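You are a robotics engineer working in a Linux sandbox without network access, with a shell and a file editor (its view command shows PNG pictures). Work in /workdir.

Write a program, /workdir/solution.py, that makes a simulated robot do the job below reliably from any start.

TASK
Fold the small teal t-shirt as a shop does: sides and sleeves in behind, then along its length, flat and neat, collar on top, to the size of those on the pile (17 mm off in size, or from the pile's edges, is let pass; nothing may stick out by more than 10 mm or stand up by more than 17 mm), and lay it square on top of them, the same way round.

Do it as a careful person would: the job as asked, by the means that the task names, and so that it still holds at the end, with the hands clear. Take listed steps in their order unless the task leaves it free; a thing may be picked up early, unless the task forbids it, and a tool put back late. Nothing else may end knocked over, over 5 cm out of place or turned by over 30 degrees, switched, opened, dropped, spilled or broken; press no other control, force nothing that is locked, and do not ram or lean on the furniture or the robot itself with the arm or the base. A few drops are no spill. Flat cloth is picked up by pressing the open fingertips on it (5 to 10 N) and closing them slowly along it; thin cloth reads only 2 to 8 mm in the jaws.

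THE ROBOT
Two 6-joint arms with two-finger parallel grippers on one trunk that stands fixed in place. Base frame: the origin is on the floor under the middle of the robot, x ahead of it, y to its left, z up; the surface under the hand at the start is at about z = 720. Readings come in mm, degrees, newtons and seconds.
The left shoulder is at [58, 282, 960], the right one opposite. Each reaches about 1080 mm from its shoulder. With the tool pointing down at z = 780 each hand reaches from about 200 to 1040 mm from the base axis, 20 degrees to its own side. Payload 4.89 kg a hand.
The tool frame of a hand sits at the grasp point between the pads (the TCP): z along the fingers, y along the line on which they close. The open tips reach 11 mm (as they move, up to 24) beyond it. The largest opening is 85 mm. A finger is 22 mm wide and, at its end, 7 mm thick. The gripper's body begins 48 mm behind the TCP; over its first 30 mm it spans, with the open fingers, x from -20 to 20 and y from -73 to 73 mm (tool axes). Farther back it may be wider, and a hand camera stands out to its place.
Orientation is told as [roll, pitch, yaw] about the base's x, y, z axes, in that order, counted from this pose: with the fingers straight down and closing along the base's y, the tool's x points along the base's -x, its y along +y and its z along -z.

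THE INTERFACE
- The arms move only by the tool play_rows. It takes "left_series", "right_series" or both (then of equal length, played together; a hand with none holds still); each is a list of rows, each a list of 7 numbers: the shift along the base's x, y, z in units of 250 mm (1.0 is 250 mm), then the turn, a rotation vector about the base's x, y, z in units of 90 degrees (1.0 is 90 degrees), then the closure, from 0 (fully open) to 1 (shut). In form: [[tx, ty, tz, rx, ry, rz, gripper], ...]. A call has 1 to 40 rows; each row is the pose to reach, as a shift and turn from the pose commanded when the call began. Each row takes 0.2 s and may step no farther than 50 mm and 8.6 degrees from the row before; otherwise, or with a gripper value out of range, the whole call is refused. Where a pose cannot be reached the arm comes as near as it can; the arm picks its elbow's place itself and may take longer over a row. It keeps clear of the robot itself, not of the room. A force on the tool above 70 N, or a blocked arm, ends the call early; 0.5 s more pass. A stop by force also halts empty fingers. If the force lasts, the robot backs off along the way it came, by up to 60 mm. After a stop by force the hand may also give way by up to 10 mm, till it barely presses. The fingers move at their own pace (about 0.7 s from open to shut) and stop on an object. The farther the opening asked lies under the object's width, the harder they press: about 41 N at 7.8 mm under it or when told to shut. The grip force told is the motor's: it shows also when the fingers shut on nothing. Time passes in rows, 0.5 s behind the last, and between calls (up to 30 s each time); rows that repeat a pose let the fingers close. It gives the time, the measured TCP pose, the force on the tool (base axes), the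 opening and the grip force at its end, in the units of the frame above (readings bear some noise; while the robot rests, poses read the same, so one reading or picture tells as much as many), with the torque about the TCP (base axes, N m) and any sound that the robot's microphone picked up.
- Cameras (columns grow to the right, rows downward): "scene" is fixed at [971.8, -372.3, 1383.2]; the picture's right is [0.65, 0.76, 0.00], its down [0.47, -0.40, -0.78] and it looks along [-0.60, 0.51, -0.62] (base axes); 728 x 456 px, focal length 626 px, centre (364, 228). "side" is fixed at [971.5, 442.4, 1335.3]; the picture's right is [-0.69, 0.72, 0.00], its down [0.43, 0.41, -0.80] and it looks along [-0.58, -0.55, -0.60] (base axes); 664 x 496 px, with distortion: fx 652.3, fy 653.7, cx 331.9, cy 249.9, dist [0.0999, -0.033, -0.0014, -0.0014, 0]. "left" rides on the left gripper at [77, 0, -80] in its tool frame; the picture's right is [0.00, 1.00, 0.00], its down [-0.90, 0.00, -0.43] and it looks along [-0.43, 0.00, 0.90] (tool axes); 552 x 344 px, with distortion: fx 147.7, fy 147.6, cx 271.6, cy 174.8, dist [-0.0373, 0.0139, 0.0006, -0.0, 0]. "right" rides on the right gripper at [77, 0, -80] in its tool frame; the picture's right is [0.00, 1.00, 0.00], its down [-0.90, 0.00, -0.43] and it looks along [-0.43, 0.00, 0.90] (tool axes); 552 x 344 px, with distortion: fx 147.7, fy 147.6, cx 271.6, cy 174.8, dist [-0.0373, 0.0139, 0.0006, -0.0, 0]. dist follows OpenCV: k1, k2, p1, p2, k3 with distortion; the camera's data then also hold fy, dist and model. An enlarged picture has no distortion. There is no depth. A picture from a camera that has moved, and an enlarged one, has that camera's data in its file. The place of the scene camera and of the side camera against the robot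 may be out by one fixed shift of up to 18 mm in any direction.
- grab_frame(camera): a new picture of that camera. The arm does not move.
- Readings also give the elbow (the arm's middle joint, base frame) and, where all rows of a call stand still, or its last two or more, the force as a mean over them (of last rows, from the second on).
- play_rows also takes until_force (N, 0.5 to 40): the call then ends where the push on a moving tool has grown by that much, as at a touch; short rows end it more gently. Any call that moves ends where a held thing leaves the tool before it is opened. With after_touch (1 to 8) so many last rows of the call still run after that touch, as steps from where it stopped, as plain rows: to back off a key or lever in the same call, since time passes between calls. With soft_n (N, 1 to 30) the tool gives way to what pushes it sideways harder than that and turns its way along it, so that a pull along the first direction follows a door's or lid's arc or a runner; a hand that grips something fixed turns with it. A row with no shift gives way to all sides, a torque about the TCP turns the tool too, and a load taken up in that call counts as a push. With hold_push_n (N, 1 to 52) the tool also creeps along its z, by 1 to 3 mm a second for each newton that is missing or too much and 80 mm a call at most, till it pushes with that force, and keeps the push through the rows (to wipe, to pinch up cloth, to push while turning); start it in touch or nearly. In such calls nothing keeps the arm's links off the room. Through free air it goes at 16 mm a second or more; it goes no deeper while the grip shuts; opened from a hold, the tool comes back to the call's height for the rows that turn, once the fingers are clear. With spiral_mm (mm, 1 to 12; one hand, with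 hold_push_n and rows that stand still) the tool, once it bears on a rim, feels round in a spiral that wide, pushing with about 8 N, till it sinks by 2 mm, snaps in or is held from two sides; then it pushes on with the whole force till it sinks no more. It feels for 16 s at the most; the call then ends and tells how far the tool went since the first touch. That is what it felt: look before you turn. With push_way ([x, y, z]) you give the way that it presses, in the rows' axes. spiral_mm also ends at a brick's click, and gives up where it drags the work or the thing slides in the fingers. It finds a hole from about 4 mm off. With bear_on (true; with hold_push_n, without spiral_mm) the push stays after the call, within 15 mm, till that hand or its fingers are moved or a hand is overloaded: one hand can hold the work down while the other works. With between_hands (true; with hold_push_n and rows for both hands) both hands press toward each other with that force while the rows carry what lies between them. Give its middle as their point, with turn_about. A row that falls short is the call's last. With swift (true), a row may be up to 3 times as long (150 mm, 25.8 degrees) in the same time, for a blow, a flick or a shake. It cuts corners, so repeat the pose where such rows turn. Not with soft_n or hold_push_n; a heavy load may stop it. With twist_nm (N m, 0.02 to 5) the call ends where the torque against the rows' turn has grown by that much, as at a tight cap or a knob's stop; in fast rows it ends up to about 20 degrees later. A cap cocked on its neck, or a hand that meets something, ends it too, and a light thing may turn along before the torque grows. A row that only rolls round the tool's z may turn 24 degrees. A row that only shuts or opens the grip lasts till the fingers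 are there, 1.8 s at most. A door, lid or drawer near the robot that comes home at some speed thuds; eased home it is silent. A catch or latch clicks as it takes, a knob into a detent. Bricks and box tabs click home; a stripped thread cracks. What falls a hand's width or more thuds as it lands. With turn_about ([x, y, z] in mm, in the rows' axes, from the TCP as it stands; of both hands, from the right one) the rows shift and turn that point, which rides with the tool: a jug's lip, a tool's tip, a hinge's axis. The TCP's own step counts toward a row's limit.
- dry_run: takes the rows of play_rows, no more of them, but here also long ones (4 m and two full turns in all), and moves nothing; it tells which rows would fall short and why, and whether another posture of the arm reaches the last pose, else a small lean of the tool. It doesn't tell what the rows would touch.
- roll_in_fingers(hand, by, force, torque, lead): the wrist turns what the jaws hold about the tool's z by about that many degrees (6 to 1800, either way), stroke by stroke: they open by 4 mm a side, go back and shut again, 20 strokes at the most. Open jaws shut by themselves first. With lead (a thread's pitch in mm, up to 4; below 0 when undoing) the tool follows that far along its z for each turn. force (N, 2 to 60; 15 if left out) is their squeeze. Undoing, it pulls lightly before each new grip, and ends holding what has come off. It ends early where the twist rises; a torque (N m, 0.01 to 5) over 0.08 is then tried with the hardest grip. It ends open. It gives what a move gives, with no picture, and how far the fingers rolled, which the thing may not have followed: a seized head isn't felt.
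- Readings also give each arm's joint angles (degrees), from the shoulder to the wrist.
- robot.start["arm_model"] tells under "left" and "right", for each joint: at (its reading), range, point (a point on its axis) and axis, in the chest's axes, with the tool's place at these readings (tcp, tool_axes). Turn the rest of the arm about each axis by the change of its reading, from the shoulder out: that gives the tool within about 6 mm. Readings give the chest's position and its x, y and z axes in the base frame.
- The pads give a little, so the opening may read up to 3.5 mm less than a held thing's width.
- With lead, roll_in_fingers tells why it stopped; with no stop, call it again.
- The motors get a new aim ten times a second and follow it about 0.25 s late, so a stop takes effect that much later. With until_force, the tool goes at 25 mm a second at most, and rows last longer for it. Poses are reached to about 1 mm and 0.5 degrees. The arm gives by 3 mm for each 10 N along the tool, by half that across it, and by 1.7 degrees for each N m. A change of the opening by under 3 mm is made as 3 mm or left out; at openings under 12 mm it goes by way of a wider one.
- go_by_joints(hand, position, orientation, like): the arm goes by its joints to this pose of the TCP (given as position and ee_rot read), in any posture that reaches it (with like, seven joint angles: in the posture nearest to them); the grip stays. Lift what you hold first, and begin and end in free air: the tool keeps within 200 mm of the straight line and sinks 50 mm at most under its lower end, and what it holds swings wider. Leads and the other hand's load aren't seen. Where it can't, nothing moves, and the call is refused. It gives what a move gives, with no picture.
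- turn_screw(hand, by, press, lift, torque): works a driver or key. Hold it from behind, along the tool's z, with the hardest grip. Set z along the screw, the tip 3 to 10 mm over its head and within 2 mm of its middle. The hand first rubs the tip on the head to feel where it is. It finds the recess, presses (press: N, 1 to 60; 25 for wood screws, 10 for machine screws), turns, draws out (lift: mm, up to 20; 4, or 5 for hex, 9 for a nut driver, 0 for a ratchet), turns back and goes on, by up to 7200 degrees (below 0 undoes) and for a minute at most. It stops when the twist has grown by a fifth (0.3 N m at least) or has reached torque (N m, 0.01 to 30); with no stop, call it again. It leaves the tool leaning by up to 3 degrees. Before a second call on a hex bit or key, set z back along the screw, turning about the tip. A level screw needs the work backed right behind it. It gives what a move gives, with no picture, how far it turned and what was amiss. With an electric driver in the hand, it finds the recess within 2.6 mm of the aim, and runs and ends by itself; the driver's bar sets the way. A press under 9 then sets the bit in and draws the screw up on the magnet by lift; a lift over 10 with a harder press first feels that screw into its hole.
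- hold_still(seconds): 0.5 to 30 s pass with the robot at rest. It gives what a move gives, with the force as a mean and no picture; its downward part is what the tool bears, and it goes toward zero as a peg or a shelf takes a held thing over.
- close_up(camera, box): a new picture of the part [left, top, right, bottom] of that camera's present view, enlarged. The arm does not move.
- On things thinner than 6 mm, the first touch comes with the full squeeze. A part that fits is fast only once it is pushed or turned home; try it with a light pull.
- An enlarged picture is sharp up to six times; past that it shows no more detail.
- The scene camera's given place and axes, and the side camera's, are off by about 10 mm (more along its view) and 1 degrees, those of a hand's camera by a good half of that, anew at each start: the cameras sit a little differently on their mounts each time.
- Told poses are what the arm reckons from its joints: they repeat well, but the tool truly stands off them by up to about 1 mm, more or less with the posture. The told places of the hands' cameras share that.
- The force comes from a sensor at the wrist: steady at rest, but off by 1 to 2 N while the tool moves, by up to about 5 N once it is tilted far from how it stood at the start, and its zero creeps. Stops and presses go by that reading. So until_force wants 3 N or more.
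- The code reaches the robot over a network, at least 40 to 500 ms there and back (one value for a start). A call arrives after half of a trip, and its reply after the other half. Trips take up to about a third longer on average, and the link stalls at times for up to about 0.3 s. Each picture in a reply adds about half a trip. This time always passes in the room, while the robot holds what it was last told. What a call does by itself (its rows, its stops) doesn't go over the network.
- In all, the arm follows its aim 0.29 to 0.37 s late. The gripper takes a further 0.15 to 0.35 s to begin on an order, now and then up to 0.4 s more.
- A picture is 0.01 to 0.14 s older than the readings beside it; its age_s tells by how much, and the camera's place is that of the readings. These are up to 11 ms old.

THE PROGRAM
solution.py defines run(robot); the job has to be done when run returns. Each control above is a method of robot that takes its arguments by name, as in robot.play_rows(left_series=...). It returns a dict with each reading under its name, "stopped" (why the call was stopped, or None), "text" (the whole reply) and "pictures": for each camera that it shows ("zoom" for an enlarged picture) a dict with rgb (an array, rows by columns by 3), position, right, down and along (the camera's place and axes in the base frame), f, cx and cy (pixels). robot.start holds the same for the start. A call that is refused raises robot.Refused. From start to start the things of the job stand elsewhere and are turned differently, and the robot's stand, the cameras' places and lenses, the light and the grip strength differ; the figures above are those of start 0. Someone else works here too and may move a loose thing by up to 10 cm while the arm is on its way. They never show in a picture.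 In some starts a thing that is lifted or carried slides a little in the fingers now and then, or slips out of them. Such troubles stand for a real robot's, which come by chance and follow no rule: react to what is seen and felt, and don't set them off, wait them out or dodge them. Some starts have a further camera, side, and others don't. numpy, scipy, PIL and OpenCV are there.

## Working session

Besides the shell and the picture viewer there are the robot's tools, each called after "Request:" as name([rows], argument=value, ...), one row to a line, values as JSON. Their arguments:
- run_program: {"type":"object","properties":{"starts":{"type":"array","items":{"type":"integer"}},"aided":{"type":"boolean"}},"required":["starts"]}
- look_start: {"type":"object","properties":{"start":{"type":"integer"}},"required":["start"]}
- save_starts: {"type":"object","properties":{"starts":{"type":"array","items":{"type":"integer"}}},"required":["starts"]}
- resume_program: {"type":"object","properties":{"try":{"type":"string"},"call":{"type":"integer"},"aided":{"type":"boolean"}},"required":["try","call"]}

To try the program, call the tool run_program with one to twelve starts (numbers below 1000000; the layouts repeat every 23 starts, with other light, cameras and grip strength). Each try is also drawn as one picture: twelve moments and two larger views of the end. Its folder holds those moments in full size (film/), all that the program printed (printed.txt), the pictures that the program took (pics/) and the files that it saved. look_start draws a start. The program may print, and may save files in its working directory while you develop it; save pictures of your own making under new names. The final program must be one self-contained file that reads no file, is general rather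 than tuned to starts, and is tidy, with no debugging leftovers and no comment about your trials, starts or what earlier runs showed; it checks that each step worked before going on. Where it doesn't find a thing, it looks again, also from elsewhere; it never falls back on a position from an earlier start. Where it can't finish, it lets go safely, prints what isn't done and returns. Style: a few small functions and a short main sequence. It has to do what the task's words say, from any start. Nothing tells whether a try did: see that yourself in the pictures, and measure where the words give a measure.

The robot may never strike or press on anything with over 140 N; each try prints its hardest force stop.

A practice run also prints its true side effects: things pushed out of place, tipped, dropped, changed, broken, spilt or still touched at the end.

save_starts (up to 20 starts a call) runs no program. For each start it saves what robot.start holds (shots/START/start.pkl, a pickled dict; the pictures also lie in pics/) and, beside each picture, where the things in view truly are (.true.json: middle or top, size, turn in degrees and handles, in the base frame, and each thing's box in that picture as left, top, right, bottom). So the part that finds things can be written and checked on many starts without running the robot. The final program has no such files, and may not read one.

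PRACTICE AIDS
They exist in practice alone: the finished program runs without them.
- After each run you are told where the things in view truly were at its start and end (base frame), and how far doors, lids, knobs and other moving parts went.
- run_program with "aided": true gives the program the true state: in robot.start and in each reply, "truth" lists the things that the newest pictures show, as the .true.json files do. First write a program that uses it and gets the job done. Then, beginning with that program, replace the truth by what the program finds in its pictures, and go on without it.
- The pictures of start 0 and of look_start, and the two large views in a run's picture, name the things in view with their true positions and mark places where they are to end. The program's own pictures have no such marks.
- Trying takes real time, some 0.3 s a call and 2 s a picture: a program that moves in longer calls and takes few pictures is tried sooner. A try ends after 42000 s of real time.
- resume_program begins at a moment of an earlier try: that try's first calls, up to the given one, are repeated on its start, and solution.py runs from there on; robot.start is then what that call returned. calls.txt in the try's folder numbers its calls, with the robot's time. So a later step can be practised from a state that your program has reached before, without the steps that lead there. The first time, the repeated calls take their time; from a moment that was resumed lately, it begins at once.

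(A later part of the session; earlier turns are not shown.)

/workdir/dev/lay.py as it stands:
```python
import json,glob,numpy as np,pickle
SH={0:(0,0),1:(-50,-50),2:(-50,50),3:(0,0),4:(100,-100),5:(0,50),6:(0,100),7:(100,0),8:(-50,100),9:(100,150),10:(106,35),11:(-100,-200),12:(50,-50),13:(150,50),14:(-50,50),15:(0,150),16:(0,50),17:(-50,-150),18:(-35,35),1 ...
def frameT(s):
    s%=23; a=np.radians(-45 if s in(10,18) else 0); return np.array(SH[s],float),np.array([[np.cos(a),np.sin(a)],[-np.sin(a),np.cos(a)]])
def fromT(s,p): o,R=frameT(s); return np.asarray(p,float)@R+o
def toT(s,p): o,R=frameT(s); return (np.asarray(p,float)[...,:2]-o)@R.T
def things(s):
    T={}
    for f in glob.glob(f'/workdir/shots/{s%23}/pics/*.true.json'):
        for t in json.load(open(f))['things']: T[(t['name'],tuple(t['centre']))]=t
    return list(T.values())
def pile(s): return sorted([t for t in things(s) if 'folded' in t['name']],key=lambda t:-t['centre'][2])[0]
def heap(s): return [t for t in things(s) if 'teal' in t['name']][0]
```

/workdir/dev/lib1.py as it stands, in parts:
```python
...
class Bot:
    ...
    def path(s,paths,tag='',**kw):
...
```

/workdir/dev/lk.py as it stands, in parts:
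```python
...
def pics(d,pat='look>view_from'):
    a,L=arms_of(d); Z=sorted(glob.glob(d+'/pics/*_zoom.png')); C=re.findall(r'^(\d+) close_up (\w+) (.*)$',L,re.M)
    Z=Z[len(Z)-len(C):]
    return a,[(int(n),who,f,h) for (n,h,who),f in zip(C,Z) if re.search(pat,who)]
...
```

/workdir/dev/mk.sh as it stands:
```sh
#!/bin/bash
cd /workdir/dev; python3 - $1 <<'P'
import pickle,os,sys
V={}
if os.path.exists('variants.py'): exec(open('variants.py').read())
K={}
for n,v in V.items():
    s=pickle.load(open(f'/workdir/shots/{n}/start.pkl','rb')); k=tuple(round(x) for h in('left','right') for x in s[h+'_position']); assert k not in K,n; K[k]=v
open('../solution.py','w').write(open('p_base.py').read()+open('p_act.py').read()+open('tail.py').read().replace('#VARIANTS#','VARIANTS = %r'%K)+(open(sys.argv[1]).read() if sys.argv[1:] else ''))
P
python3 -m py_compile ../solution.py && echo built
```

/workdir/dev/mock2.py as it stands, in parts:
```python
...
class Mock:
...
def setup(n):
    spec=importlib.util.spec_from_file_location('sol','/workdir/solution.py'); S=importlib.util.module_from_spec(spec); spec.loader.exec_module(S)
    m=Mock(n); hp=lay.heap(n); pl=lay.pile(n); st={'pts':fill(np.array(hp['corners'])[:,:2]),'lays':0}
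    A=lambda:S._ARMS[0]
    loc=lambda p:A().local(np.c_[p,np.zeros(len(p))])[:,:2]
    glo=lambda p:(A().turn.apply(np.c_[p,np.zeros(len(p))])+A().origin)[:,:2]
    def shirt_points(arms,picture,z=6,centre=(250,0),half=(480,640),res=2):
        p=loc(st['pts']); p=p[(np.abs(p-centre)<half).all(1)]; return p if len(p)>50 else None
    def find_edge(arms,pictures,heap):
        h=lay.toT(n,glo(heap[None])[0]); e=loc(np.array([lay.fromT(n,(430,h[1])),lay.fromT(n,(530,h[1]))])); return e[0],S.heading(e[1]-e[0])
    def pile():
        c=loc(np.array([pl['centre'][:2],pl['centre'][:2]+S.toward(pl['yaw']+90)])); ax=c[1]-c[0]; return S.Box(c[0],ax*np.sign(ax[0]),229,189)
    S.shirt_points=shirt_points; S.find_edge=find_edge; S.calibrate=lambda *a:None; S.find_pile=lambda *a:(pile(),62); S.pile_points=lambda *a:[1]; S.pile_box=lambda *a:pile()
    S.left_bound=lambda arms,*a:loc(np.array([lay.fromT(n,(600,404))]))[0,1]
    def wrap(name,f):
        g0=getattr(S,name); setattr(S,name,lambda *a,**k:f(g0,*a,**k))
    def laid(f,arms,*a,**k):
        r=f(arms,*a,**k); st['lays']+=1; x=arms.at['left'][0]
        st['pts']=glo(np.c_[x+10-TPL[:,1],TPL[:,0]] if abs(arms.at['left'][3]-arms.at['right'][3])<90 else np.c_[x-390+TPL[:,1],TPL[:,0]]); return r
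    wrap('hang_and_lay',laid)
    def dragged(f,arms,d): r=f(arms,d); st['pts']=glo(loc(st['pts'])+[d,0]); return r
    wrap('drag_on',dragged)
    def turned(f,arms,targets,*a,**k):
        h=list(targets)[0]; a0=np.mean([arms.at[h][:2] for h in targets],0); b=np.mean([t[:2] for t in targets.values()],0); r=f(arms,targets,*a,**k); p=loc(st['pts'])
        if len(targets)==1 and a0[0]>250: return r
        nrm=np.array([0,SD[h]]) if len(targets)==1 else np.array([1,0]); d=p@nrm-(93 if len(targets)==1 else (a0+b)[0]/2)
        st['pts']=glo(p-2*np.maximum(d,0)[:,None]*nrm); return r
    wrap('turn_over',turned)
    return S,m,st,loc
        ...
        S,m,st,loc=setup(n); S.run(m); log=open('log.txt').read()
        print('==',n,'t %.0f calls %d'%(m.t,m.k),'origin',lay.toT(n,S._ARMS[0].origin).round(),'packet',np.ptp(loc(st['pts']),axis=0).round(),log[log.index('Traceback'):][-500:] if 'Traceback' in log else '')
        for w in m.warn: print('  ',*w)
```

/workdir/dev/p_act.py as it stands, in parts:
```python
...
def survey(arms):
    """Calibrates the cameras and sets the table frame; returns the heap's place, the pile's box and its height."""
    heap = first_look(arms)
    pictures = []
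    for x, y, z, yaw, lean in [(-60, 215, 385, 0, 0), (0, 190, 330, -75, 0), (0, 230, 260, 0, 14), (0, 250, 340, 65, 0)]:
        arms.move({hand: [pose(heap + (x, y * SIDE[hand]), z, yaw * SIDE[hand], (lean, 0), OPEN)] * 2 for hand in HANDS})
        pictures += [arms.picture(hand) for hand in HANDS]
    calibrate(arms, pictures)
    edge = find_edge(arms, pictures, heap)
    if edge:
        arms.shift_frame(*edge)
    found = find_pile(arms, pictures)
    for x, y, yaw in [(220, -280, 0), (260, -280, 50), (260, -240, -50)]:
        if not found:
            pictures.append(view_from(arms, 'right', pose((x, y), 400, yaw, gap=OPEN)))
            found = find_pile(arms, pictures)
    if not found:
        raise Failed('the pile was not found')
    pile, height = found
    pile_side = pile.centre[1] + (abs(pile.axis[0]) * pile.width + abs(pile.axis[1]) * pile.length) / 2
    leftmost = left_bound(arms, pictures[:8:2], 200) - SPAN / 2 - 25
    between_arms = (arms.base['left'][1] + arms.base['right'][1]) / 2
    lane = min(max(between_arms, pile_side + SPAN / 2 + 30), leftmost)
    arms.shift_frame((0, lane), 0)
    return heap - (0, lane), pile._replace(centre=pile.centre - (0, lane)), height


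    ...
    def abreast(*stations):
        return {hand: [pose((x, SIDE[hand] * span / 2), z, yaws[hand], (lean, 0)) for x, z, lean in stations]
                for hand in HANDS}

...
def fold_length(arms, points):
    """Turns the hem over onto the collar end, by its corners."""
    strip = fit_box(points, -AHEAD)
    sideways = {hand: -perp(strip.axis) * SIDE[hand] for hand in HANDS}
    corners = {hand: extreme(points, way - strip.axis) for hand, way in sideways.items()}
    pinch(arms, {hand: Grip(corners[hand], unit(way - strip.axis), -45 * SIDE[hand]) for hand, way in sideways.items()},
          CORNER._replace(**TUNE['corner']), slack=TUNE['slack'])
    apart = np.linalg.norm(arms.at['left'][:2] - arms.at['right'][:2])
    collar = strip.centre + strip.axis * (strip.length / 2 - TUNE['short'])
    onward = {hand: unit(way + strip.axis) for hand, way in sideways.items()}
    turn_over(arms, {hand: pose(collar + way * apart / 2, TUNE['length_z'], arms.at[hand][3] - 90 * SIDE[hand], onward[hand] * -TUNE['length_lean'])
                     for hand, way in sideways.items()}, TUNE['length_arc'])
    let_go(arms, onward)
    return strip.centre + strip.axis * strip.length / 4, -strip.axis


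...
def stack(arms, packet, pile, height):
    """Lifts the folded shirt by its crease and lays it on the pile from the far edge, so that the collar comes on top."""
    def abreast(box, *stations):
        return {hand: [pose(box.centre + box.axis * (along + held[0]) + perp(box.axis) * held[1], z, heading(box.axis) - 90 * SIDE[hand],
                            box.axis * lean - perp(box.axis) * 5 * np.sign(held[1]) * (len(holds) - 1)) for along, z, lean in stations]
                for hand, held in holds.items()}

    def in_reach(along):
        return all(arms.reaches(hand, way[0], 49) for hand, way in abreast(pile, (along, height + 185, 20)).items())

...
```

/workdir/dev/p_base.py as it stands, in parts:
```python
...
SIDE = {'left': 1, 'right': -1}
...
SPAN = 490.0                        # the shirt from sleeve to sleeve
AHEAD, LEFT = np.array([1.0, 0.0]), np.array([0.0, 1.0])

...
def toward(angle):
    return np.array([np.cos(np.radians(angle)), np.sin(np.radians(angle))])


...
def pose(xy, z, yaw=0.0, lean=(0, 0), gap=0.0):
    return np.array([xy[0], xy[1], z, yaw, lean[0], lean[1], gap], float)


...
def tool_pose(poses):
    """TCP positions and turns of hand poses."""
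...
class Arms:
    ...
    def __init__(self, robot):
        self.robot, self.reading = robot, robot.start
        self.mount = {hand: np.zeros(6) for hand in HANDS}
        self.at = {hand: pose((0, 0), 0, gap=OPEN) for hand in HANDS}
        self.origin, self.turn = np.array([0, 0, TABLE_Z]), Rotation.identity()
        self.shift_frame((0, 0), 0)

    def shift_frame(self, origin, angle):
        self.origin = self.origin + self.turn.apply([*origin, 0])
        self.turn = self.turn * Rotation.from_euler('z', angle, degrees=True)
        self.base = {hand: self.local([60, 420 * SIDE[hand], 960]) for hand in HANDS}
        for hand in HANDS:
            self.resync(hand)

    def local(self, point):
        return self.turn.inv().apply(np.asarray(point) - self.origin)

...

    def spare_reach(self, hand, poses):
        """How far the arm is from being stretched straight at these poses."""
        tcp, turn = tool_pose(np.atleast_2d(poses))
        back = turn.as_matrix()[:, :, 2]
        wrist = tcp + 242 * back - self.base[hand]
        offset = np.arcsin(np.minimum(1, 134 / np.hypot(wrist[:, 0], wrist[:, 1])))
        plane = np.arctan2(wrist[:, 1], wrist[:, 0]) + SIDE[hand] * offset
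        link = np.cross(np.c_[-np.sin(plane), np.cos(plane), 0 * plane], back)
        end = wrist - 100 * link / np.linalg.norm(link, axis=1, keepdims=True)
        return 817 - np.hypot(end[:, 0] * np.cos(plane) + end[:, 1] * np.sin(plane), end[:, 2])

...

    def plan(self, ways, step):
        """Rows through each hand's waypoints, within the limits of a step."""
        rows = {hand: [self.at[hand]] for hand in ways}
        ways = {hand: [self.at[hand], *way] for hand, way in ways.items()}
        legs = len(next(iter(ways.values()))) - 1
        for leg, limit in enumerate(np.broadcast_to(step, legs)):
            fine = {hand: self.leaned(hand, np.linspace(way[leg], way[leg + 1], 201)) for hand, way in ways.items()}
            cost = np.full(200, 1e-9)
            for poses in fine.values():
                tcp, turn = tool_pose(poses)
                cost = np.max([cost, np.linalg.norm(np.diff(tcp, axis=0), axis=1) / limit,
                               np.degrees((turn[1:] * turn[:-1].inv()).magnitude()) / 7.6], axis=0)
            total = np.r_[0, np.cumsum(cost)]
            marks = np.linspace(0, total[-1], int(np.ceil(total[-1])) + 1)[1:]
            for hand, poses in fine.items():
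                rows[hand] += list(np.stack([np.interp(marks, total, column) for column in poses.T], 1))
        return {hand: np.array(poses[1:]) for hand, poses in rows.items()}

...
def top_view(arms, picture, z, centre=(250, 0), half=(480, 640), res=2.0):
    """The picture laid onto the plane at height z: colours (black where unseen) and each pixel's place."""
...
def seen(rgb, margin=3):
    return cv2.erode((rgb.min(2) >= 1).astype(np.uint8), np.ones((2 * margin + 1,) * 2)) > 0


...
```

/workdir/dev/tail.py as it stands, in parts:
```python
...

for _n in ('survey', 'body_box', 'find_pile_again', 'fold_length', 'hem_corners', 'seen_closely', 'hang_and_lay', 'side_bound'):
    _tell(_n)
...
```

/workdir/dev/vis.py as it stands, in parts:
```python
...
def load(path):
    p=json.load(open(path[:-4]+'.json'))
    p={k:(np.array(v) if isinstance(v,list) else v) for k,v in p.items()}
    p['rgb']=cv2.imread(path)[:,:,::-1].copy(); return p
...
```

View /workdir/dev/v.png

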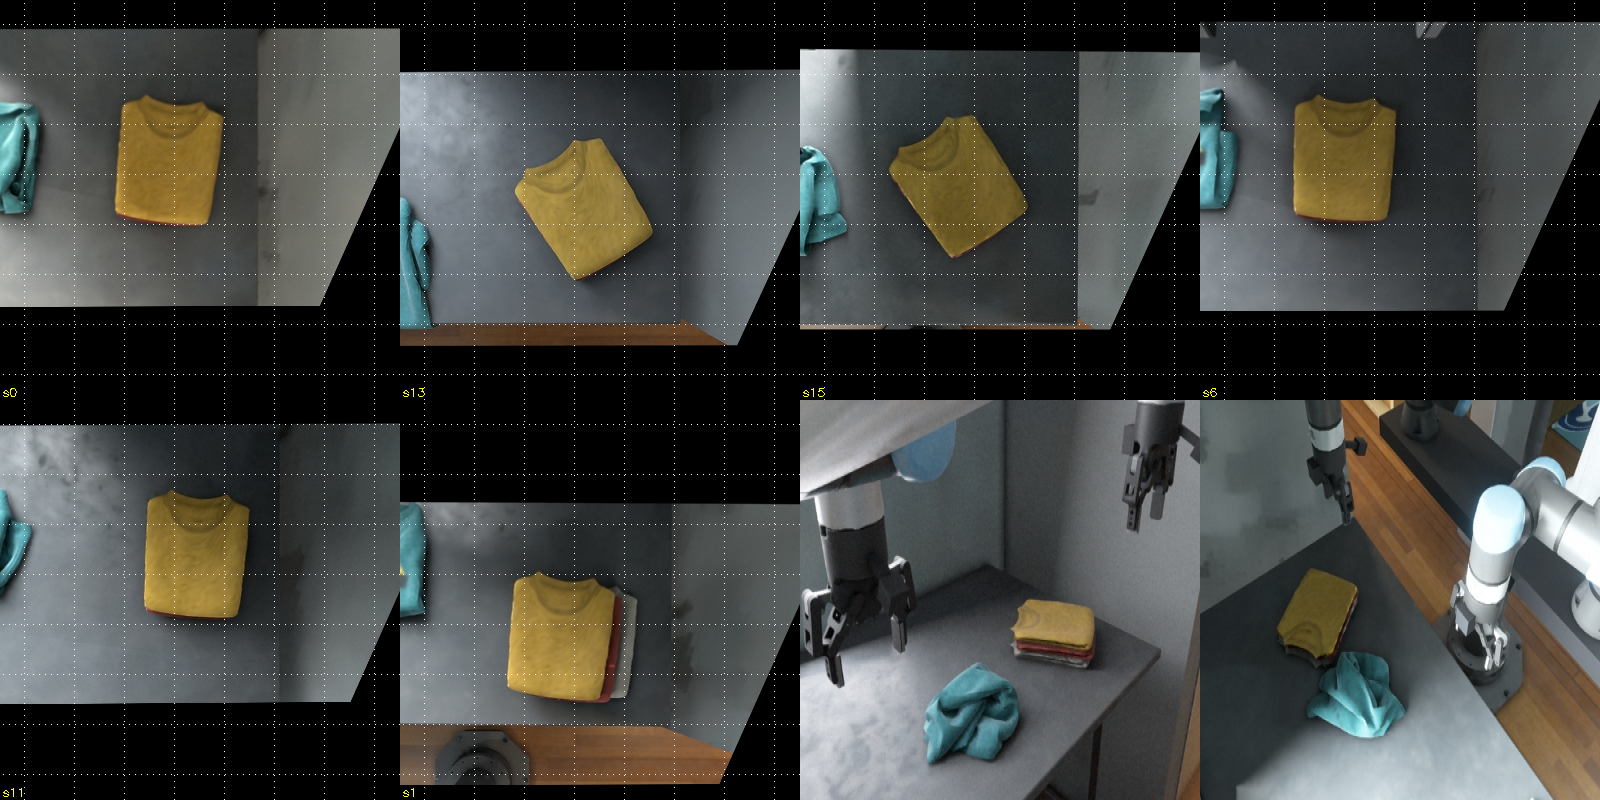

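```bash
cd /workdir/dev; python3 - <<'E'
s=open('p_base.py').read()
a=s.index('    def spare_reach'); b=s.index('    def plan(')
s=s[:a]+'''    def joints(self, hand, poses):
        """The places of the elbow and the three wrist joints at these poses, and the arm's stretch."""
        tcp, turn = tool_pose(np.atleast_2d(poses))
        back = turn.as_matrix()[:, :, 2]
        third = tcp + 242 * back - self.base[hand]
        plane = (np.arctan2(third[:, 1], third[:, 0])
                 + SIDE[hand] * np.arcsin(np.minimum(1, 134 / np.hypot(third[:, 0], third[:, 1]))))
        ahead, across = np.c_[np.cos(plane), np.sin(plane), 0 * plane], np.c_[-np.sin(plane), np.cos(plane), 0 * plane]
        link = np.cross(across, back)
        second = third - 100 * link / np.linalg.norm(link, axis=1, keepdims=True)
        first = second + 134 * SIDE[hand] * across
        stretch = np.linalg.norm(first, axis=1)
        rise = (np.arctan2(first[:, 2], (first * ahead).sum(1))
                + np.arccos(np.clip((stretch ** 2 + 425 ** 2 - 392 ** 2) / (850 * stretch), -1, 1)))
        elbow = 425 * (np.cos(rise)[:, None] * ahead + np.outer(np.sin(rise), [0, 0, 1]))
        return np.array([elbow, first, second, third]) + self.base[hand], stretch

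    def spare_reach(self, hand, poses):
        return 817 - self.joints(hand, poses)[1]

    def room(self, hand, poses, other=None):
        """How far the arm is from the ends of its reach, the chest, the wall and the other arm's wrist joints."""
        joints, stretch = self.joints(hand, poses)
        wrist = (joints[1:] - self.local([0, 0, 0])) @ self.turn.as_matrix().T
        forearm = np.linspace(joints[0], joints[1], 9)
        margins = [817 - stretch, stretch - 140,
                   np.maximum(wrist[..., 0] - 185, np.abs(wrist[..., 1]) - 355).min(0),
                   np.maximum(forearm[..., 1] - self.wall[1], self.wall[0] - forearm[..., 0]).min(0) - 68]
        if other is not None:
            margins.append(np.linalg.norm(joints[1:, None] - other[None, 1:], axis=3).min((0, 1)) - 115)
        return np.min(margins, 0)

    def leaned(self, hand, poses, along=None, margin=10, other=None):
        """The poses, with the tool leaning (only along `along`, if given) as far as the arm needs for room."""
        poses = np.array(poses, float, ndmin=2)
        ways = np.eye(2) if along is None else along[None]
        for _ in range(60):
            room = self.room(hand, poses, other)
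            gain = np.stack([self.room(hand, poses + pose((0, 0), 0, 0, way), other) - room for way in ways], 1) @ ways
            slope = np.linalg.norm(gain, axis=1, keepdims=True) + 1e-9
            better = poses[:, 4:6] + gain / slope * np.clip((margin - room[:, None]) / slope, 0, 2)
            short = (room < margin - 0.5) & (np.linalg.norm(better, axis=1) < 55)
            if not short.any():
                break
            poses[short, 4:6] = better[short]
        return poses

    def reaches(self, hand, target, lean=35):
        target = self.leaned(hand, target)
        return np.linalg.norm(target[0, 4:6]) <= lean and self.room(hand, target)[0] > 4

'''+s[b:]
s=s.replace('''            fine = {hand: self.leaned(hand, np.linspace(way[leg], way[leg + 1], 201)) for hand, way in ways.items()}
            cost = np.full(200, 1e-9)
''','''            fine, other = {}, None
            for hand in sorted(ways, reverse=True):
                fine[hand] = self.leaned(hand, np.linspace(*ways[hand][leg:leg + 2], 101), other=other)
                other = self.joints(hand, fine[hand])[0]
            cost = np.full(100, 1e-9)
''')
s=s.replace('''Rotation.identity()
        self.shift_frame((0, 0), 0)''','''Rotation.identity()
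        self.wall = np.array([-50, -2000])      # the corner at which the wall on the right begins
        self.shift_frame((0, 0), 0)''')
s+='''

def table_end(arms, pictures, beyond):
    """Where, right of `beyond`, the table ends: the strongest straight step in shade that the pictures share."""
    steps = 0
    for picture in pictures:
        rgb, grid = top_view(arms, picture, 0, (250, beyond - 200), (230, 200))
        step = np.diff(np.log(cv2.GaussianBlur(rgb, (0, 0), 1.5) + 20), axis=1) * seen(rgb, 7)[:, 1:, None]
        steps = steps + np.abs(np.clip(step, -0.03, 0.03).mean(0)).sum(1)
    return grid[0, np.argmax(steps), 1]
'''
open('p_base.py','w').write(s)
s=open('p_act.py').read()
s=s.replace('''    pile_side = pile.centre[1] + (abs(pile.axis[0]) * pile.width + abs(pile.axis[1]) * pile.length) / 2
''','''    half = (abs(pile.axis[0]) * pile.width + abs(pile.axis[1]) * pile.length) / 2
''').replace("pile_side + SPAN / 2 + 45","pile.centre[1] + half + SPAN / 2 + 45")
s=s.replace('''    arms.shift_frame((0, lane), 0)
''','''    arms.wall[1] = table_end(arms, pictures[1:8:2], pile.centre[1] - half - 25) - WALL_GAP - lane
    arms.shift_frame((0, lane), 0)
''')
s=s.replace("arms.at[hand][3] - 90 * SIDE[hand], onward","arms.at[hand][3] - 70 * SIDE[hand], onward")
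s=s.replace("abreast(pile, (along, height + 185, 20)).items())","abreast(pile, (along, height + 185, 20)).items())").replace("way[0], 49)","way[0], 55)")
open('p_act.py','w').write(s)
s=open('p_base.py').read()
s=s.replace("AHEAD, LEFT =","WALL_GAP = 75.0                     # between the table's right end and the wall\nAHEAD, LEFT =")
open('p_base.py','w').write(s)
s=open('mock2.py').read()
s=s.replace("    S.left_bound=","    S.table_end=lambda arms,*a:loc(np.array([lay.fromT(n,(600,-480))]))[0,1]\n    S.left_bound=")
open('mock2.py','w').write(s)
s=open('tail.py').read()
s=s.replace("'hang_and_lay', 'side_bound')","'hang_and_lay', 'side_bound', 'table_end')")
open('tail.py','w').write(s)
E
cat > t5.py <<'E'
from lk import *
import lay
for d in sorted(glob.glob('../runs/01[34]_start*')):
    s=int(d.split('start')[1])
    if not os.path.exists(d+'/log.txt'): continue
    L=open(d+'/log.txt').read()
    if 'FRAME' not in L: continue
    a,P=pics(d,'survey')
    if len(P)<8: print(s,'few',len(P)); continue
    T=lambda y:lay.toT(s,a.turn.apply([250,y,0])+a.origin)[1]
    p=lay.pile(s); c=a.local([*p['centre'][:2],0]); ax=toward(p['yaw']+90+(45 if s in(10,18) else 0)); half=(abs(ax[0])*189+abs(ax[1])*229)/2
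    y=table_end(a,[dict(load(f),hand=h) for n,w,f,h in P[:8] if h=='right'],c[1]-half-25)
    print(d[8:],round(T(y)),round(T(c[1]-half-25)))
E
python3 t5.py; ./mk.sh && time python3 mock2.py $(seq 0 22) 2>&1 | cut -c1-200
```

```text
014_start0 -479 -423
014_start1 -477 -379
014_start11 -478 -432
014_start13 -481 -443
014_start15 -476 -396
014_start2 -500 -416
014_start3 -477 -425
014_start4 -477 -373
014_start5 -478 -394
014_start6 -477 -331
014_start7 -477 -359
014_start9 -474 -420
built
== 0 t 9 calls 12 origin [430.  22.] packet [168. 212.] ent', _run)(Spy(robot))
    ~~~~~~~~~~~~~~~~~~~~~~~~~~~~~~~~~^^^^^^^^^^^^
  File "/workdir/solution.py", line 779, in run
    heap, pile, height = survey(arms)
                         ~~~~~~^^^^^^
  File "/workdir/solution.py", line 871, in g
    r = f(*a, **k)
  File "/workdir/solution.py", line 502, in survey
    lane = min(max(between_arms, pile_side + SPAN / 2 + 30), leftmost)
                                 ^^^^^^^^^
NameError: name 'pile_side' is not defined. Did you mean: 'fold_side'?


== 1 t 10 calls 12 origin [430.  -4.] packet [228. 200.] ent', _run)(Spy(robot))
    ~~~~~~~~~~~~~~~~~~~~~~~~~~~~~~~~~^^^^^^^^^^^^
  File "/workdir/solution.py", line 779, in run
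    heap, pile, height = survey(arms)
                         ~~~~~~^^^^^^
  File "/workdir/solution.py", line 871, in g
    r = f(*a, **k)
  File "/workdir/solution.py", line 502, in survey
    lane = min(max(between_arms, pile_side + SPAN / 2 + 30), leftmost)
                                 ^^^^^^^^^
NameError: name 'pile_side' is not defined. Did you mean: 'fold_side'?


== 2 t 10 calls 12 origin [430. -16.] packet [162. 212.] ent', _run)(Spy(robot))
    ~~~~~~~~~~~~~~~~~~~~~~~~~~~~~~~~~^^^^^^^^^^^^
  File "/workdir/solution.py", line 779, in run
    heap, pile, height = survey(arms)
                         ~~~~~~^^^^^^
  File "/workdir/solution.py", line 871, in g
    r = f(*a, **k)
  File "/workdir/solution.py", line 502, in survey
    lane = min(max(between_arms, pile_side + SPAN / 2 + 30), leftmost)
                                 ^^^^^^^^^
NameError: name 'pile_side' is not defined. Did you mean: 'fold_side'?


== 3 t 9 calls 12 origin [430.  57.] packet [214. 200.] ent', _run)(Spy(robot))
    ~~~~~~~~~~~~~~~~~~~~~~~~~~~~~~~~~^^^^^^^^^^^^
  File "/workdir/solution.py", line 779, in run
    heap, pile, height = survey(arms)
                         ~~~~~~^^^^^^
  File "/workdir/solution.py", line 871, in g
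    r = f(*a, **k)
  File "/workdir/solution.py", line 502, in survey
    lane = min(max(between_arms, pile_side + SPAN / 2 + 30), leftmost)
                                 ^^^^^^^^^
NameError: name 'pile_side' is not defined. Did you mean: 'fold_side'?


== 4 t 9 calls 12 origin [430.  10.] packet [184. 210.] ent', _run)(Spy(robot))
    ~~~~~~~~~~~~~~~~~~~~~~~~~~~~~~~~~^^^^^^^^^^^^
  File "/workdir/solution.py", line 779, in run
    heap, pile, height = survey(arms)
                         ~~~~~~^^^^^^
  File "/workdir/solution.py", line 871, in g
    r = f(*a, **k)
  File "/workdir/solution.py", line 502, in survey
    lane = min(max(between_arms, pile_side + SPAN / 2 + 30), leftmost)
                                 ^^^^^^^^^
NameError: name 'pile_side' is not defined. Did you mean: 'fold_side'?


== 5 t 9 calls 12 origin [430. -29.] packet [200. 206.] ent', _run)(Spy(robot))
    ~~~~~~~~~~~~~~~~~~~~~~~~~~~~~~~~~^^^^^^^^^^^^
  File "/workdir/solution.py", line 779, in run
    heap, pile, height = survey(arms)
                         ~~~~~~^^^^^^
  File "/workdir/solution.py", line 871, in g
    r = f(*a, **k)
  File "/workdir/solution.py", line 502, in survey
    lane = min(max(between_arms, pile_side + SPAN / 2 + 30), leftmost)
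                                 ^^^^^^^^^
NameError: name 'pile_side' is not defined. Did you mean: 'fold_side'?


== 6 t 10 calls 12 origin [430.   5.] packet [216. 196.] ent', _run)(Spy(robot))
    ~~~~~~~~~~~~~~~~~~~~~~~~~~~~~~~~~^^^^^^^^^^^^
  File "/workdir/solution.py", line 779, in run
    heap, pile, height = survey(arms)
                         ~~~~~~^^^^^^
  File "/workdir/solution.py", line 871, in g
    r = f(*a, **k)
  File "/workdir/solution.py", line 502, in survey
    lane = min(max(between_arms, pile_side + SPAN / 2 + 30), leftmost)
                                 ^^^^^^^^^
NameError: name 'pile_side' is not defined. Did you mean: 'fold_side'?


== 7 t 10 calls 12 origin [430.  43.] packet [192. 208.] ent', _run)(Spy(robot))
    ~~~~~~~~~~~~~~~~~~~~~~~~~~~~~~~~~^^^^^^^^^^^^
  File "/workdir/solution.py", line 779, in run
    heap, pile, height = survey(arms)
                         ~~~~~~^^^^^^
  File "/workdir/solution.py", line 871, in g
    r = f(*a, **k)
  File "/workdir/solution.py", line 502, in survey
    lane = min(max(between_arms, pile_side + SPAN / 2 + 30), leftmost)
                                 ^^^^^^^^^
NameError: name 'pile_side' is not defined. Did you mean: 'fold_side'?


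== 8 t 10 calls 12 origin [430.  77.] packet [208. 204.] ent', _run)(Spy(robot))
    ~~~~~~~~~~~~~~~~~~~~~~~~~~~~~~~~~^^^^^^^^^^^^
  File "/workdir/solution.py", line 779, in run
    heap, pile, height = survey(arms)
                         ~~~~~~^^^^^^
  File "/workdir/solution.py", line 871, in g
    r = f(*a, **k)
  File "/workdir/solution.py", line 502, in survey
    lane = min(max(between_arms, pile_side + SPAN / 2 + 30), leftmost)
                                 ^^^^^^^^^
NameError: name 'pile_side' is not defined. Did you mean: 'fold_side'?


== 9 t 10 calls 12 origin [430. 100.] packet [164. 210.] ent', _run)(Spy(robot))
    ~~~~~~~~~~~~~~~~~~~~~~~~~~~~~~~~~^^^^^^^^^^^^
  File "/workdir/solution.py", line 779, in run
    heap, pile, height = survey(arms)
                         ~~~~~~^^^^^^
  File "/workdir/solution.py", line 871, in g
    r = f(*a, **k)
  File "/workdir/solution.py", line 502, in survey
    lane = min(max(between_arms, pile_side + SPAN / 2 + 30), leftmost)
                                 ^^^^^^^^^
NameError: name 'pile_side' is not defined. Did you mean: 'fold_side'?


== 10 t 10 calls 12 origin [430.  63.] packet [228. 199.] ent', _run)(Spy(robot))
    ~~~~~~~~~~~~~~~~~~~~~~~~~~~~~~~~~^^^^^^^^^^^^
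  File "/workdir/solution.py", line 779, in run
    heap, pile, height = survey(arms)
                         ~~~~~~^^^^^^
  File "/workdir/solution.py", line 871, in g
    r = f(*a, **k)
  File "/workdir/solution.py", line 502, in survey
    lane = min(max(between_arms, pile_side + SPAN / 2 + 30), leftmost)
                                 ^^^^^^^^^
NameError: name 'pile_side' is not defined. Did you mean: 'fold_side'?


== 11 t 9 calls 12 origin [430.  49.] packet [164. 210.] ent', _run)(Spy(robot))
    ~~~~~~~~~~~~~~~~~~~~~~~~~~~~~~~~~^^^^^^^^^^^^
  File "/workdir/solution.py", line 779, in run
    heap, pile, height = survey(arms)
                         ~~~~~~^^^^^^
  File "/workdir/solution.py", line 871, in g
    r = f(*a, **k)
  File "/workdir/solution.py", line 502, in survey
    lane = min(max(between_arms, pile_side + SPAN / 2 + 30), leftmost)
                                 ^^^^^^^^^
NameError: name 'pile_side' is not defined. Did you mean: 'fold_side'?


== 12 t 10 calls 12 origin [430.  56.] packet [244. 210.] ent', _run)(Spy(robot))
    ~~~~~~~~~~~~~~~~~~~~~~~~~~~~~~~~~^^^^^^^^^^^^
  File "/workdir/solution.py", line 779, in run
    heap, pile, height = survey(arms)
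                         ~~~~~~^^^^^^
  File "/workdir/solution.py", line 871, in g
    r = f(*a, **k)
  File "/workdir/solution.py", line 502, in survey
    lane = min(max(between_arms, pile_side + SPAN / 2 + 30), leftmost)
                                 ^^^^^^^^^
NameError: name 'pile_side' is not defined. Did you mean: 'fold_side'?


== 13 t 10 calls 12 origin [430.  38.] packet [192. 208.] ent', _run)(Spy(robot))
    ~~~~~~~~~~~~~~~~~~~~~~~~~~~~~~~~~^^^^^^^^^^^^
  File "/workdir/solution.py", line 779, in run
    heap, pile, height = survey(arms)
                         ~~~~~~^^^^^^
  File "/workdir/solution.py", line 871, in g
    r = f(*a, **k)
  File "/workdir/solution.py", line 502, in survey
    lane = min(max(between_arms, pile_side + SPAN / 2 + 30), leftmost)
                                 ^^^^^^^^^
NameError: name 'pile_side' is not defined. Did you mean: 'fold_side'?


== 14 t 10 calls 12 origin [430. -29.] packet [226. 200.] ent', _run)(Spy(robot))
    ~~~~~~~~~~~~~~~~~~~~~~~~~~~~~~~~~^^^^^^^^^^^^
  File "/workdir/solution.py", line 779, in run
    heap, pile, height = survey(arms)
                         ~~~~~~^^^^^^
  File "/workdir/solution.py", line 871, in g
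    r = f(*a, **k)
  File "/workdir/solution.py", line 502, in survey
    lane = min(max(between_arms, pile_side + SPAN / 2 + 30), leftmost)
                                 ^^^^^^^^^
NameError: name 'pile_side' is not defined. Did you mean: 'fold_side'?


== 15 t 10 calls 12 origin [430.  -7.] packet [244. 212.] ent', _run)(Spy(robot))
    ~~~~~~~~~~~~~~~~~~~~~~~~~~~~~~~~~^^^^^^^^^^^^
  File "/workdir/solution.py", line 779, in run
    heap, pile, height = survey(arms)
                         ~~~~~~^^^^^^
  File "/workdir/solution.py", line 871, in g
    r = f(*a, **k)
  File "/workdir/solution.py", line 502, in survey
    lane = min(max(between_arms, pile_side + SPAN / 2 + 30), leftmost)
                                 ^^^^^^^^^
NameError: name 'pile_side' is not defined. Did you mean: 'fold_side'?


== 16 t 9 calls 12 origin [430.  83.] packet [196. 208.] ent', _run)(Spy(robot))
    ~~~~~~~~~~~~~~~~~~~~~~~~~~~~~~~~~^^^^^^^^^^^^
  File "/workdir/solution.py", line 779, in run
    heap, pile, height = survey(arms)
                         ~~~~~~^^^^^^
  File "/workdir/solution.py", line 871, in g
    r = f(*a, **k)
  File "/workdir/solution.py", line 502, in survey
    lane = min(max(between_arms, pile_side + SPAN / 2 + 30), leftmost)
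                                 ^^^^^^^^^
NameError: name 'pile_side' is not defined. Did you mean: 'fold_side'?


== 17 t 9 calls 12 origin [430.  32.] packet [224. 200.] ent', _run)(Spy(robot))
    ~~~~~~~~~~~~~~~~~~~~~~~~~~~~~~~~~^^^^^^^^^^^^
  File "/workdir/solution.py", line 779, in run
    heap, pile, height = survey(arms)
                         ~~~~~~^^^^^^
  File "/workdir/solution.py", line 871, in g
    r = f(*a, **k)
  File "/workdir/solution.py", line 502, in survey
    lane = min(max(between_arms, pile_side + SPAN / 2 + 30), leftmost)
                                 ^^^^^^^^^
NameError: name 'pile_side' is not defined. Did you mean: 'fold_side'?


== 18 t 10 calls 12 origin [430.  19.] packet [161. 211.] ent', _run)(Spy(robot))
    ~~~~~~~~~~~~~~~~~~~~~~~~~~~~~~~~~^^^^^^^^^^^^
  File "/workdir/solution.py", line 779, in run
    heap, pile, height = survey(arms)
                         ~~~~~~^^^^^^
  File "/workdir/solution.py", line 871, in g
    r = f(*a, **k)
  File "/workdir/solution.py", line 502, in survey
    lane = min(max(between_arms, pile_side + SPAN / 2 + 30), leftmost)
                                 ^^^^^^^^^
NameError: name 'pile_side' is not defined. Did you mean: 'fold_side'?


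== 19 t 10 calls 12 origin [430.   1.] packet [214. 200.] ent', _run)(Spy(robot))
    ~~~~~~~~~~~~~~~~~~~~~~~~~~~~~~~~~^^^^^^^^^^^^
  File "/workdir/solution.py", line 779, in run
    heap, pile, height = survey(arms)
                         ~~~~~~^^^^^^
  File "/workdir/solution.py", line 871, in g
    r = f(*a, **k)
  File "/workdir/solution.py", line 502, in survey
    lane = min(max(between_arms, pile_side + SPAN / 2 + 30), leftmost)
                                 ^^^^^^^^^
NameError: name 'pile_side' is not defined. Did you mean: 'fold_side'?


== 20 t 10 calls 12 origin [430.  11.] packet [228. 200.] ent', _run)(Spy(robot))
    ~~~~~~~~~~~~~~~~~~~~~~~~~~~~~~~~~^^^^^^^^^^^^
  File "/workdir/solution.py", line 779, in run
    heap, pile, height = survey(arms)
                         ~~~~~~^^^^^^
  File "/workdir/solution.py", line 871, in g
    r = f(*a, **k)
  File "/workdir/solution.py", line 502, in survey
    lane = min(max(between_arms, pile_side + SPAN / 2 + 30), leftmost)
                                 ^^^^^^^^^
NameError: name 'pile_side' is not defined. Did you mean: 'fold_side'?


== 21 t 9 calls 12 origin [430.  26.] packet [168. 212.] ent', _run)(Spy(robot))
    ~~~~~~~~~~~~~~~~~~~~~~~~~~~~~~~~~^^^^^^^^^^^^
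  File "/workdir/solution.py", line 779, in run
    heap, pile, height = survey(arms)
                         ~~~~~~^^^^^^
  File "/workdir/solution.py", line 871, in g
    r = f(*a, **k)
  File "/workdir/solution.py", line 502, in survey
    lane = min(max(between_arms, pile_side + SPAN / 2 + 30), leftmost)
                                 ^^^^^^^^^
NameError: name 'pile_side' is not defined. Did you mean: 'fold_side'?


== 22 t 10 calls 12 origin [430.  30.] packet [180. 210.] ent', _run)(Spy(robot))
    ~~~~~~~~~~~~~~~~~~~~~~~~~~~~~~~~~^^^^^^^^^^^^
  File "/workdir/solution.py", line 779, in run
    heap, pile, height = survey(arms)
                         ~~~~~~^^^^^^
  File "/workdir/solution.py", line 871, in g
    r = f(*a, **k)
  File "/workdir/solution.py", line 502, in survey
    lane = min(max(between_arms, pile_side + SPAN / 2 + 30), leftmost)
                                 ^^^^^^^^^
NameError: name 'pile_side' is not defined. Did you mean: 'fold_side'?


real	0m4.229s
user	0m4.019s
sys	0m0.188s
```

```bash
cd /workdir/dev; sed -i 's/pile_side + SPAN \/ 2 + 30/pile.centre[1] + half + SPAN \/ 2 + 45/' p_act.py; sed -i "s/log\[log.index('Traceback'):\]\[-500:\]/log[log.index('Traceback'):][-150:].replace('\\\\n',' ')/" mock2.py; ./mk.sh && time python3 mock2.py 0 && python3 mock2.py $(seq 1 22) 2>&1 | cut -c1-170 | head -120
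```

```text
built
== 0 t 181 calls 119 origin [430. 108.] packet [218. 186.] 
== 1 t 179 calls 126 origin [430. 134.] packet [218. 186.] 
   102 fold_length>let_go {'chest left': (10, 3)}
   103 find_pile_again>view_from {'chest left': (10, 0)}
   118 stack>stack {'arms43': (9, 15)}
   121 stack>stack>let_go {'arms43': (8, 1), 'chest left': (9, 3), 'chest right': (17, 2)}
== 2 t 181 calls 126 origin [430.  95.] packet [218. 186.] 
   118 stack>stack {'wall right 1': (15, 15)}
== 3 t 181 calls 120 origin [430.  94.] packet [218. 186.] 
== 4 t 179 calls 119 origin [430. 134.] packet [220. 186.] 
   41 turn_by_hem>view_from {'arms53': (14, 10), 'arms54': (12, 11)}
   109 stack>stack {'short left': (-4, 12)}
== 5 t 181 calls 119 origin [430. 134.] packet [218. 186.] 
== 6 t 181 calls 121 origin [430. 134.] packet [218. 186.] 
   110 stack>stack {'wall right 1': (17, 12)}
   113 stack>stack {'wall right 1': (17, 0)}
== 7 t 181 calls 119 origin [430. 134.] packet [219. 186.] 
== 8 t 208 calls 124 origin [430. 123.] packet [218. 186.] 
   110 stack>stack {'wall right 1': (0, 32), 'arms45': (15, 36), 'arms54': (16, 37)}
   111 stack>stack {'wall right 1': (-6, 9), 'arms35': (18, 7)}
   114 stack>stack {'wall right 1': (17, 1)}
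   115 stack>stack {'arms43': (11, 38), 'wall right 1': (18, 36)}
   116 stack>stack {'wall right 1': (17, 0), 'arms43': (11, 6)}
   119 stack>stack>let_go {'wall right 1': (18, 0)}
== 9 t 204 calls 122 origin [430. 125.] packet [218. 186.] 
   110 stack>stack {'wall right 1': (18, 19)}
   112 stack>stack {'arms35': (16, 13), 'wall right 2': (16, 11)}
   113 stack>stack {'wall right 2': (10, 3), 'arms43': (10, 36)}
   114 stack>stack {'arms43': (10, 16)}
== 10 t 214 calls 139 origin [430. 116.] packet [218. 186.] 
   108 fold_sides>fold_side>let_go {'arms75': (15, 3)}
   109 look>view_from {'arms75': (-3, 1), 'arms33': (8, 2)}
   111 fold_length>pinch {'short left': (-97, 10)}
   114 fold_length>pinch {'short left': (-101, 0)}
   115 fold_length>pinch {'short left': (-70, 0)}
   116 turn_over {'short left': (-53, 0), 'chest right': (10, 19)}
   117 fold_length>let_go {'chest right': (0, 1)}
   118 find_pile_again>view_from {'chest right': (0, 0)}
   131 stack>stack {'short near right': (51, 20), 'wall right 1': (-110, 20)}
   134 stack>stack>let_go {'short near right': (99, 1), 'J6 right': (-177, 2)}
   135 <module>>stack {'J6 right': (-179, 1)}
== 11 t 177 calls 129 origin [430. 134.] packet [218. 186.] 
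   108 turn_over {'chest right': (-1, 17), 'chest left': (5, 17)}
   109 fold_length>let_go {'chest left': (2, 2), 'chest right': (-2, 1)}
   110 find_pile_again>view_from {'chest left': (2, 0), 'chest right': (-2, 0)}
== 12 t 183 calls 121 origin [430. 122.] packet [218. 186.] 
   41 turn_by_hem>view_from {'arms53': (18, 11)}
   113 stack>stack {'arms43': (9, 9), 'wall right 2': (12, 15), 'wall right 3': (9, 16)}
== 13 t 183 calls 121 origin [430. 134.] packet [220. 186.] 
   113 stack>stack {'arms43': (8, 4), 'arms53': (7, 9), 'wall right 2': (-82, 19), 'wall right 3': (-9, 20)}
   116 stack>stack>let_go {'wall right 3': (-9, 0), 'wall right 5': (-10, 3)}
   117 <module>>stack {'wall right 5': (7, 0), 'wall right 3': (6, 5), 'wall right 2': (-8, 6)}
== 14 t 181 calls 125 origin [430. 113.] packet [218. 186.] 
   117 stack>stack {'wall right 2': (1, 12), 'wall right 1': (6, 14)}
   120 stack>stack>let_go {'chest left': (4, 4), 'arms43': (16, 2)}
== 15 t 213 calls 123 origin [430. 134.] packet [218. 186.] 
   13 look>view_from {'REFUSED': (0, 0)}
   15 open_up>take_heap>pinch {'arms43': (7, 17)}
   110 stack>stack {'wall right 1': (17, 8), 'arms43': (7, 11)}
   113 stack>stack {'wall right 1': (10, 2), 'arms43': (7, 0), 'wall right 2': (3, 29), 'arms53': (9, 21)}
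   114 stack>stack {'arms53': (-21, 35), 'wall right 2': (3, 10), 'arms43': (-15, 20), 'arms44': (-40, 37), 'arms54': (-87, 31)}
   115 stack>stack {'arms44': (-40, 1), 'arms54': (-64, 2), 'wall right 2': (11, 10), 'arms53': (-20, 3), 'arms43': (-10, 7)}
   117 stack>stack>let_go {'wall right 2': (8, 26), 'arms43': (-3, 0), 'arms53': (-46, 14), 'arms54': (-36, 37), 'arms44': (-12, 10)}
   118 stack>stack>let_go {'arms53': (-65, 11), 'arms54': (-36, 2), 'wall right 2': (19, 24)}
   119 <module>>stack {'arms53': (-43, 0), 'arms43': (7, 2)}
== 16 t 183 calls 121 origin [430. 134.] packet [218. 186.] 
   113 stack>stack {'arms43': (9, 10), 'wall right 2': (1, 16), 'wall right 1': (-61, 19)}
   116 stack>stack>let_go {'wall right 1': (-31, 0)}
   117 <module>>stack {'wall right 2': (-2, 4)}
== 17 t 179 calls 126 origin [430. 134.] packet [218. 186.] 
   45 turn_by_hem>view_from {'arms35': (16, 10), 'arms45': (15, 11)}
   103 fold_length>let_go {'chest right': (13, 3), 'chest left': (17, 3)}
   104 find_pile_again>view_from {'chest left': (17, 0), 'chest right': (13, 0)}
   116 stack>stack {'short left': (-6, 15)}
== 18 t 206 calls 133 origin [430. 134.] packet [218. 186.] 
   18 hang_and_lay {'chest right': (-2, 11)}
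   19 hang_and_lay {'chest right': (-3, 0)}
   25 hang_and_lay {'chest right': (4, 0)}
   33 hang_and_lay {'chest right': (-3, 14)}
   34 hang_and_lay {'chest right': (-3, 0)}
   40 hang_and_lay {'chest right': (18, 0)}
   49 turn_by_hem>view_from {'chest left': (17, 12), 'arms30': (7, 12)}
   51 turn_by_hem>pinch {'chest left': (14, 1), 'arms30': (7, 0)}
   53 turn_by_hem>pinch {'chest left': (14, 0)}
   54 turn_by_hem>pinch {'chest left': (14, 0)}
   55 turn_by_hem {'chest left': (16, 0), 'arms70': (-4, 4)}
   56 hang_and_lay {'chest right': (-3, 3)}
   57 hang_and_lay {'chest right': (-3, 0)}
   63 hang_and_lay {'chest right': (-3, 0)}
   81 fold_sides>fold_side {'arms30': (-71, 5)}
   82 fold_sides>fold_side>let_go {'arms30': (-89, 1)}
   83 fold_sides>look>view_from {'arms30': (-65, 0)}
   108 turn_over {'chest right': (-131, 27), 'short near right': (46, 26)}
   109 turn_over {'short near right': (40, 10), 'chest right': (-134, 0)}
   110 fold_length>let_go {'short near right': (51, 24), 'chest right': (-178, 32)}
   111 find_pile_again>view_from {'short near right': (84, 1), 'chest right': (-152, 0), 'arms51': (12, 8)}
   125 stack>stack {'short near right': (94, 25), 'J6 right': (-174, 24)}
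   128 stack>stack>let_go {'short near right': (84, 2)}
   129 <module>>stack {'short near right': (66, 4)}
== 19 t 182 calls 120 origin [430. 100.] packet [218. 186.] 
   41 turn_by_hem>view_from {'arms35': (13, 10), 'arms45': (11, 11)}
== 20 t 181 calls 121 origin [430. 134.] packet [218. 186.] 
== 21 t 178 calls 126 origin [430. 134.] packet [218. 186.] 
   102 fold_length>let_go {'chest left': (10, 3)}
   103 find_pile_again>view_from {'chest left': (10, 0)}
== 22 t 181 calls 120 origin [430.  98.] packet [218. 186.] 
   41 turn_by_hem>view_from {'arms53': (16, 10), 'arms54': (15, 11)}
   112 stack>stack {'arms43': (9, 5), 'wall right 2': (18, 11)}
   115 stack>stack>let_go {'arms43': (11, 3)}
real	0m2.786s
user	0m2.872s
sys	0m0.084s
```

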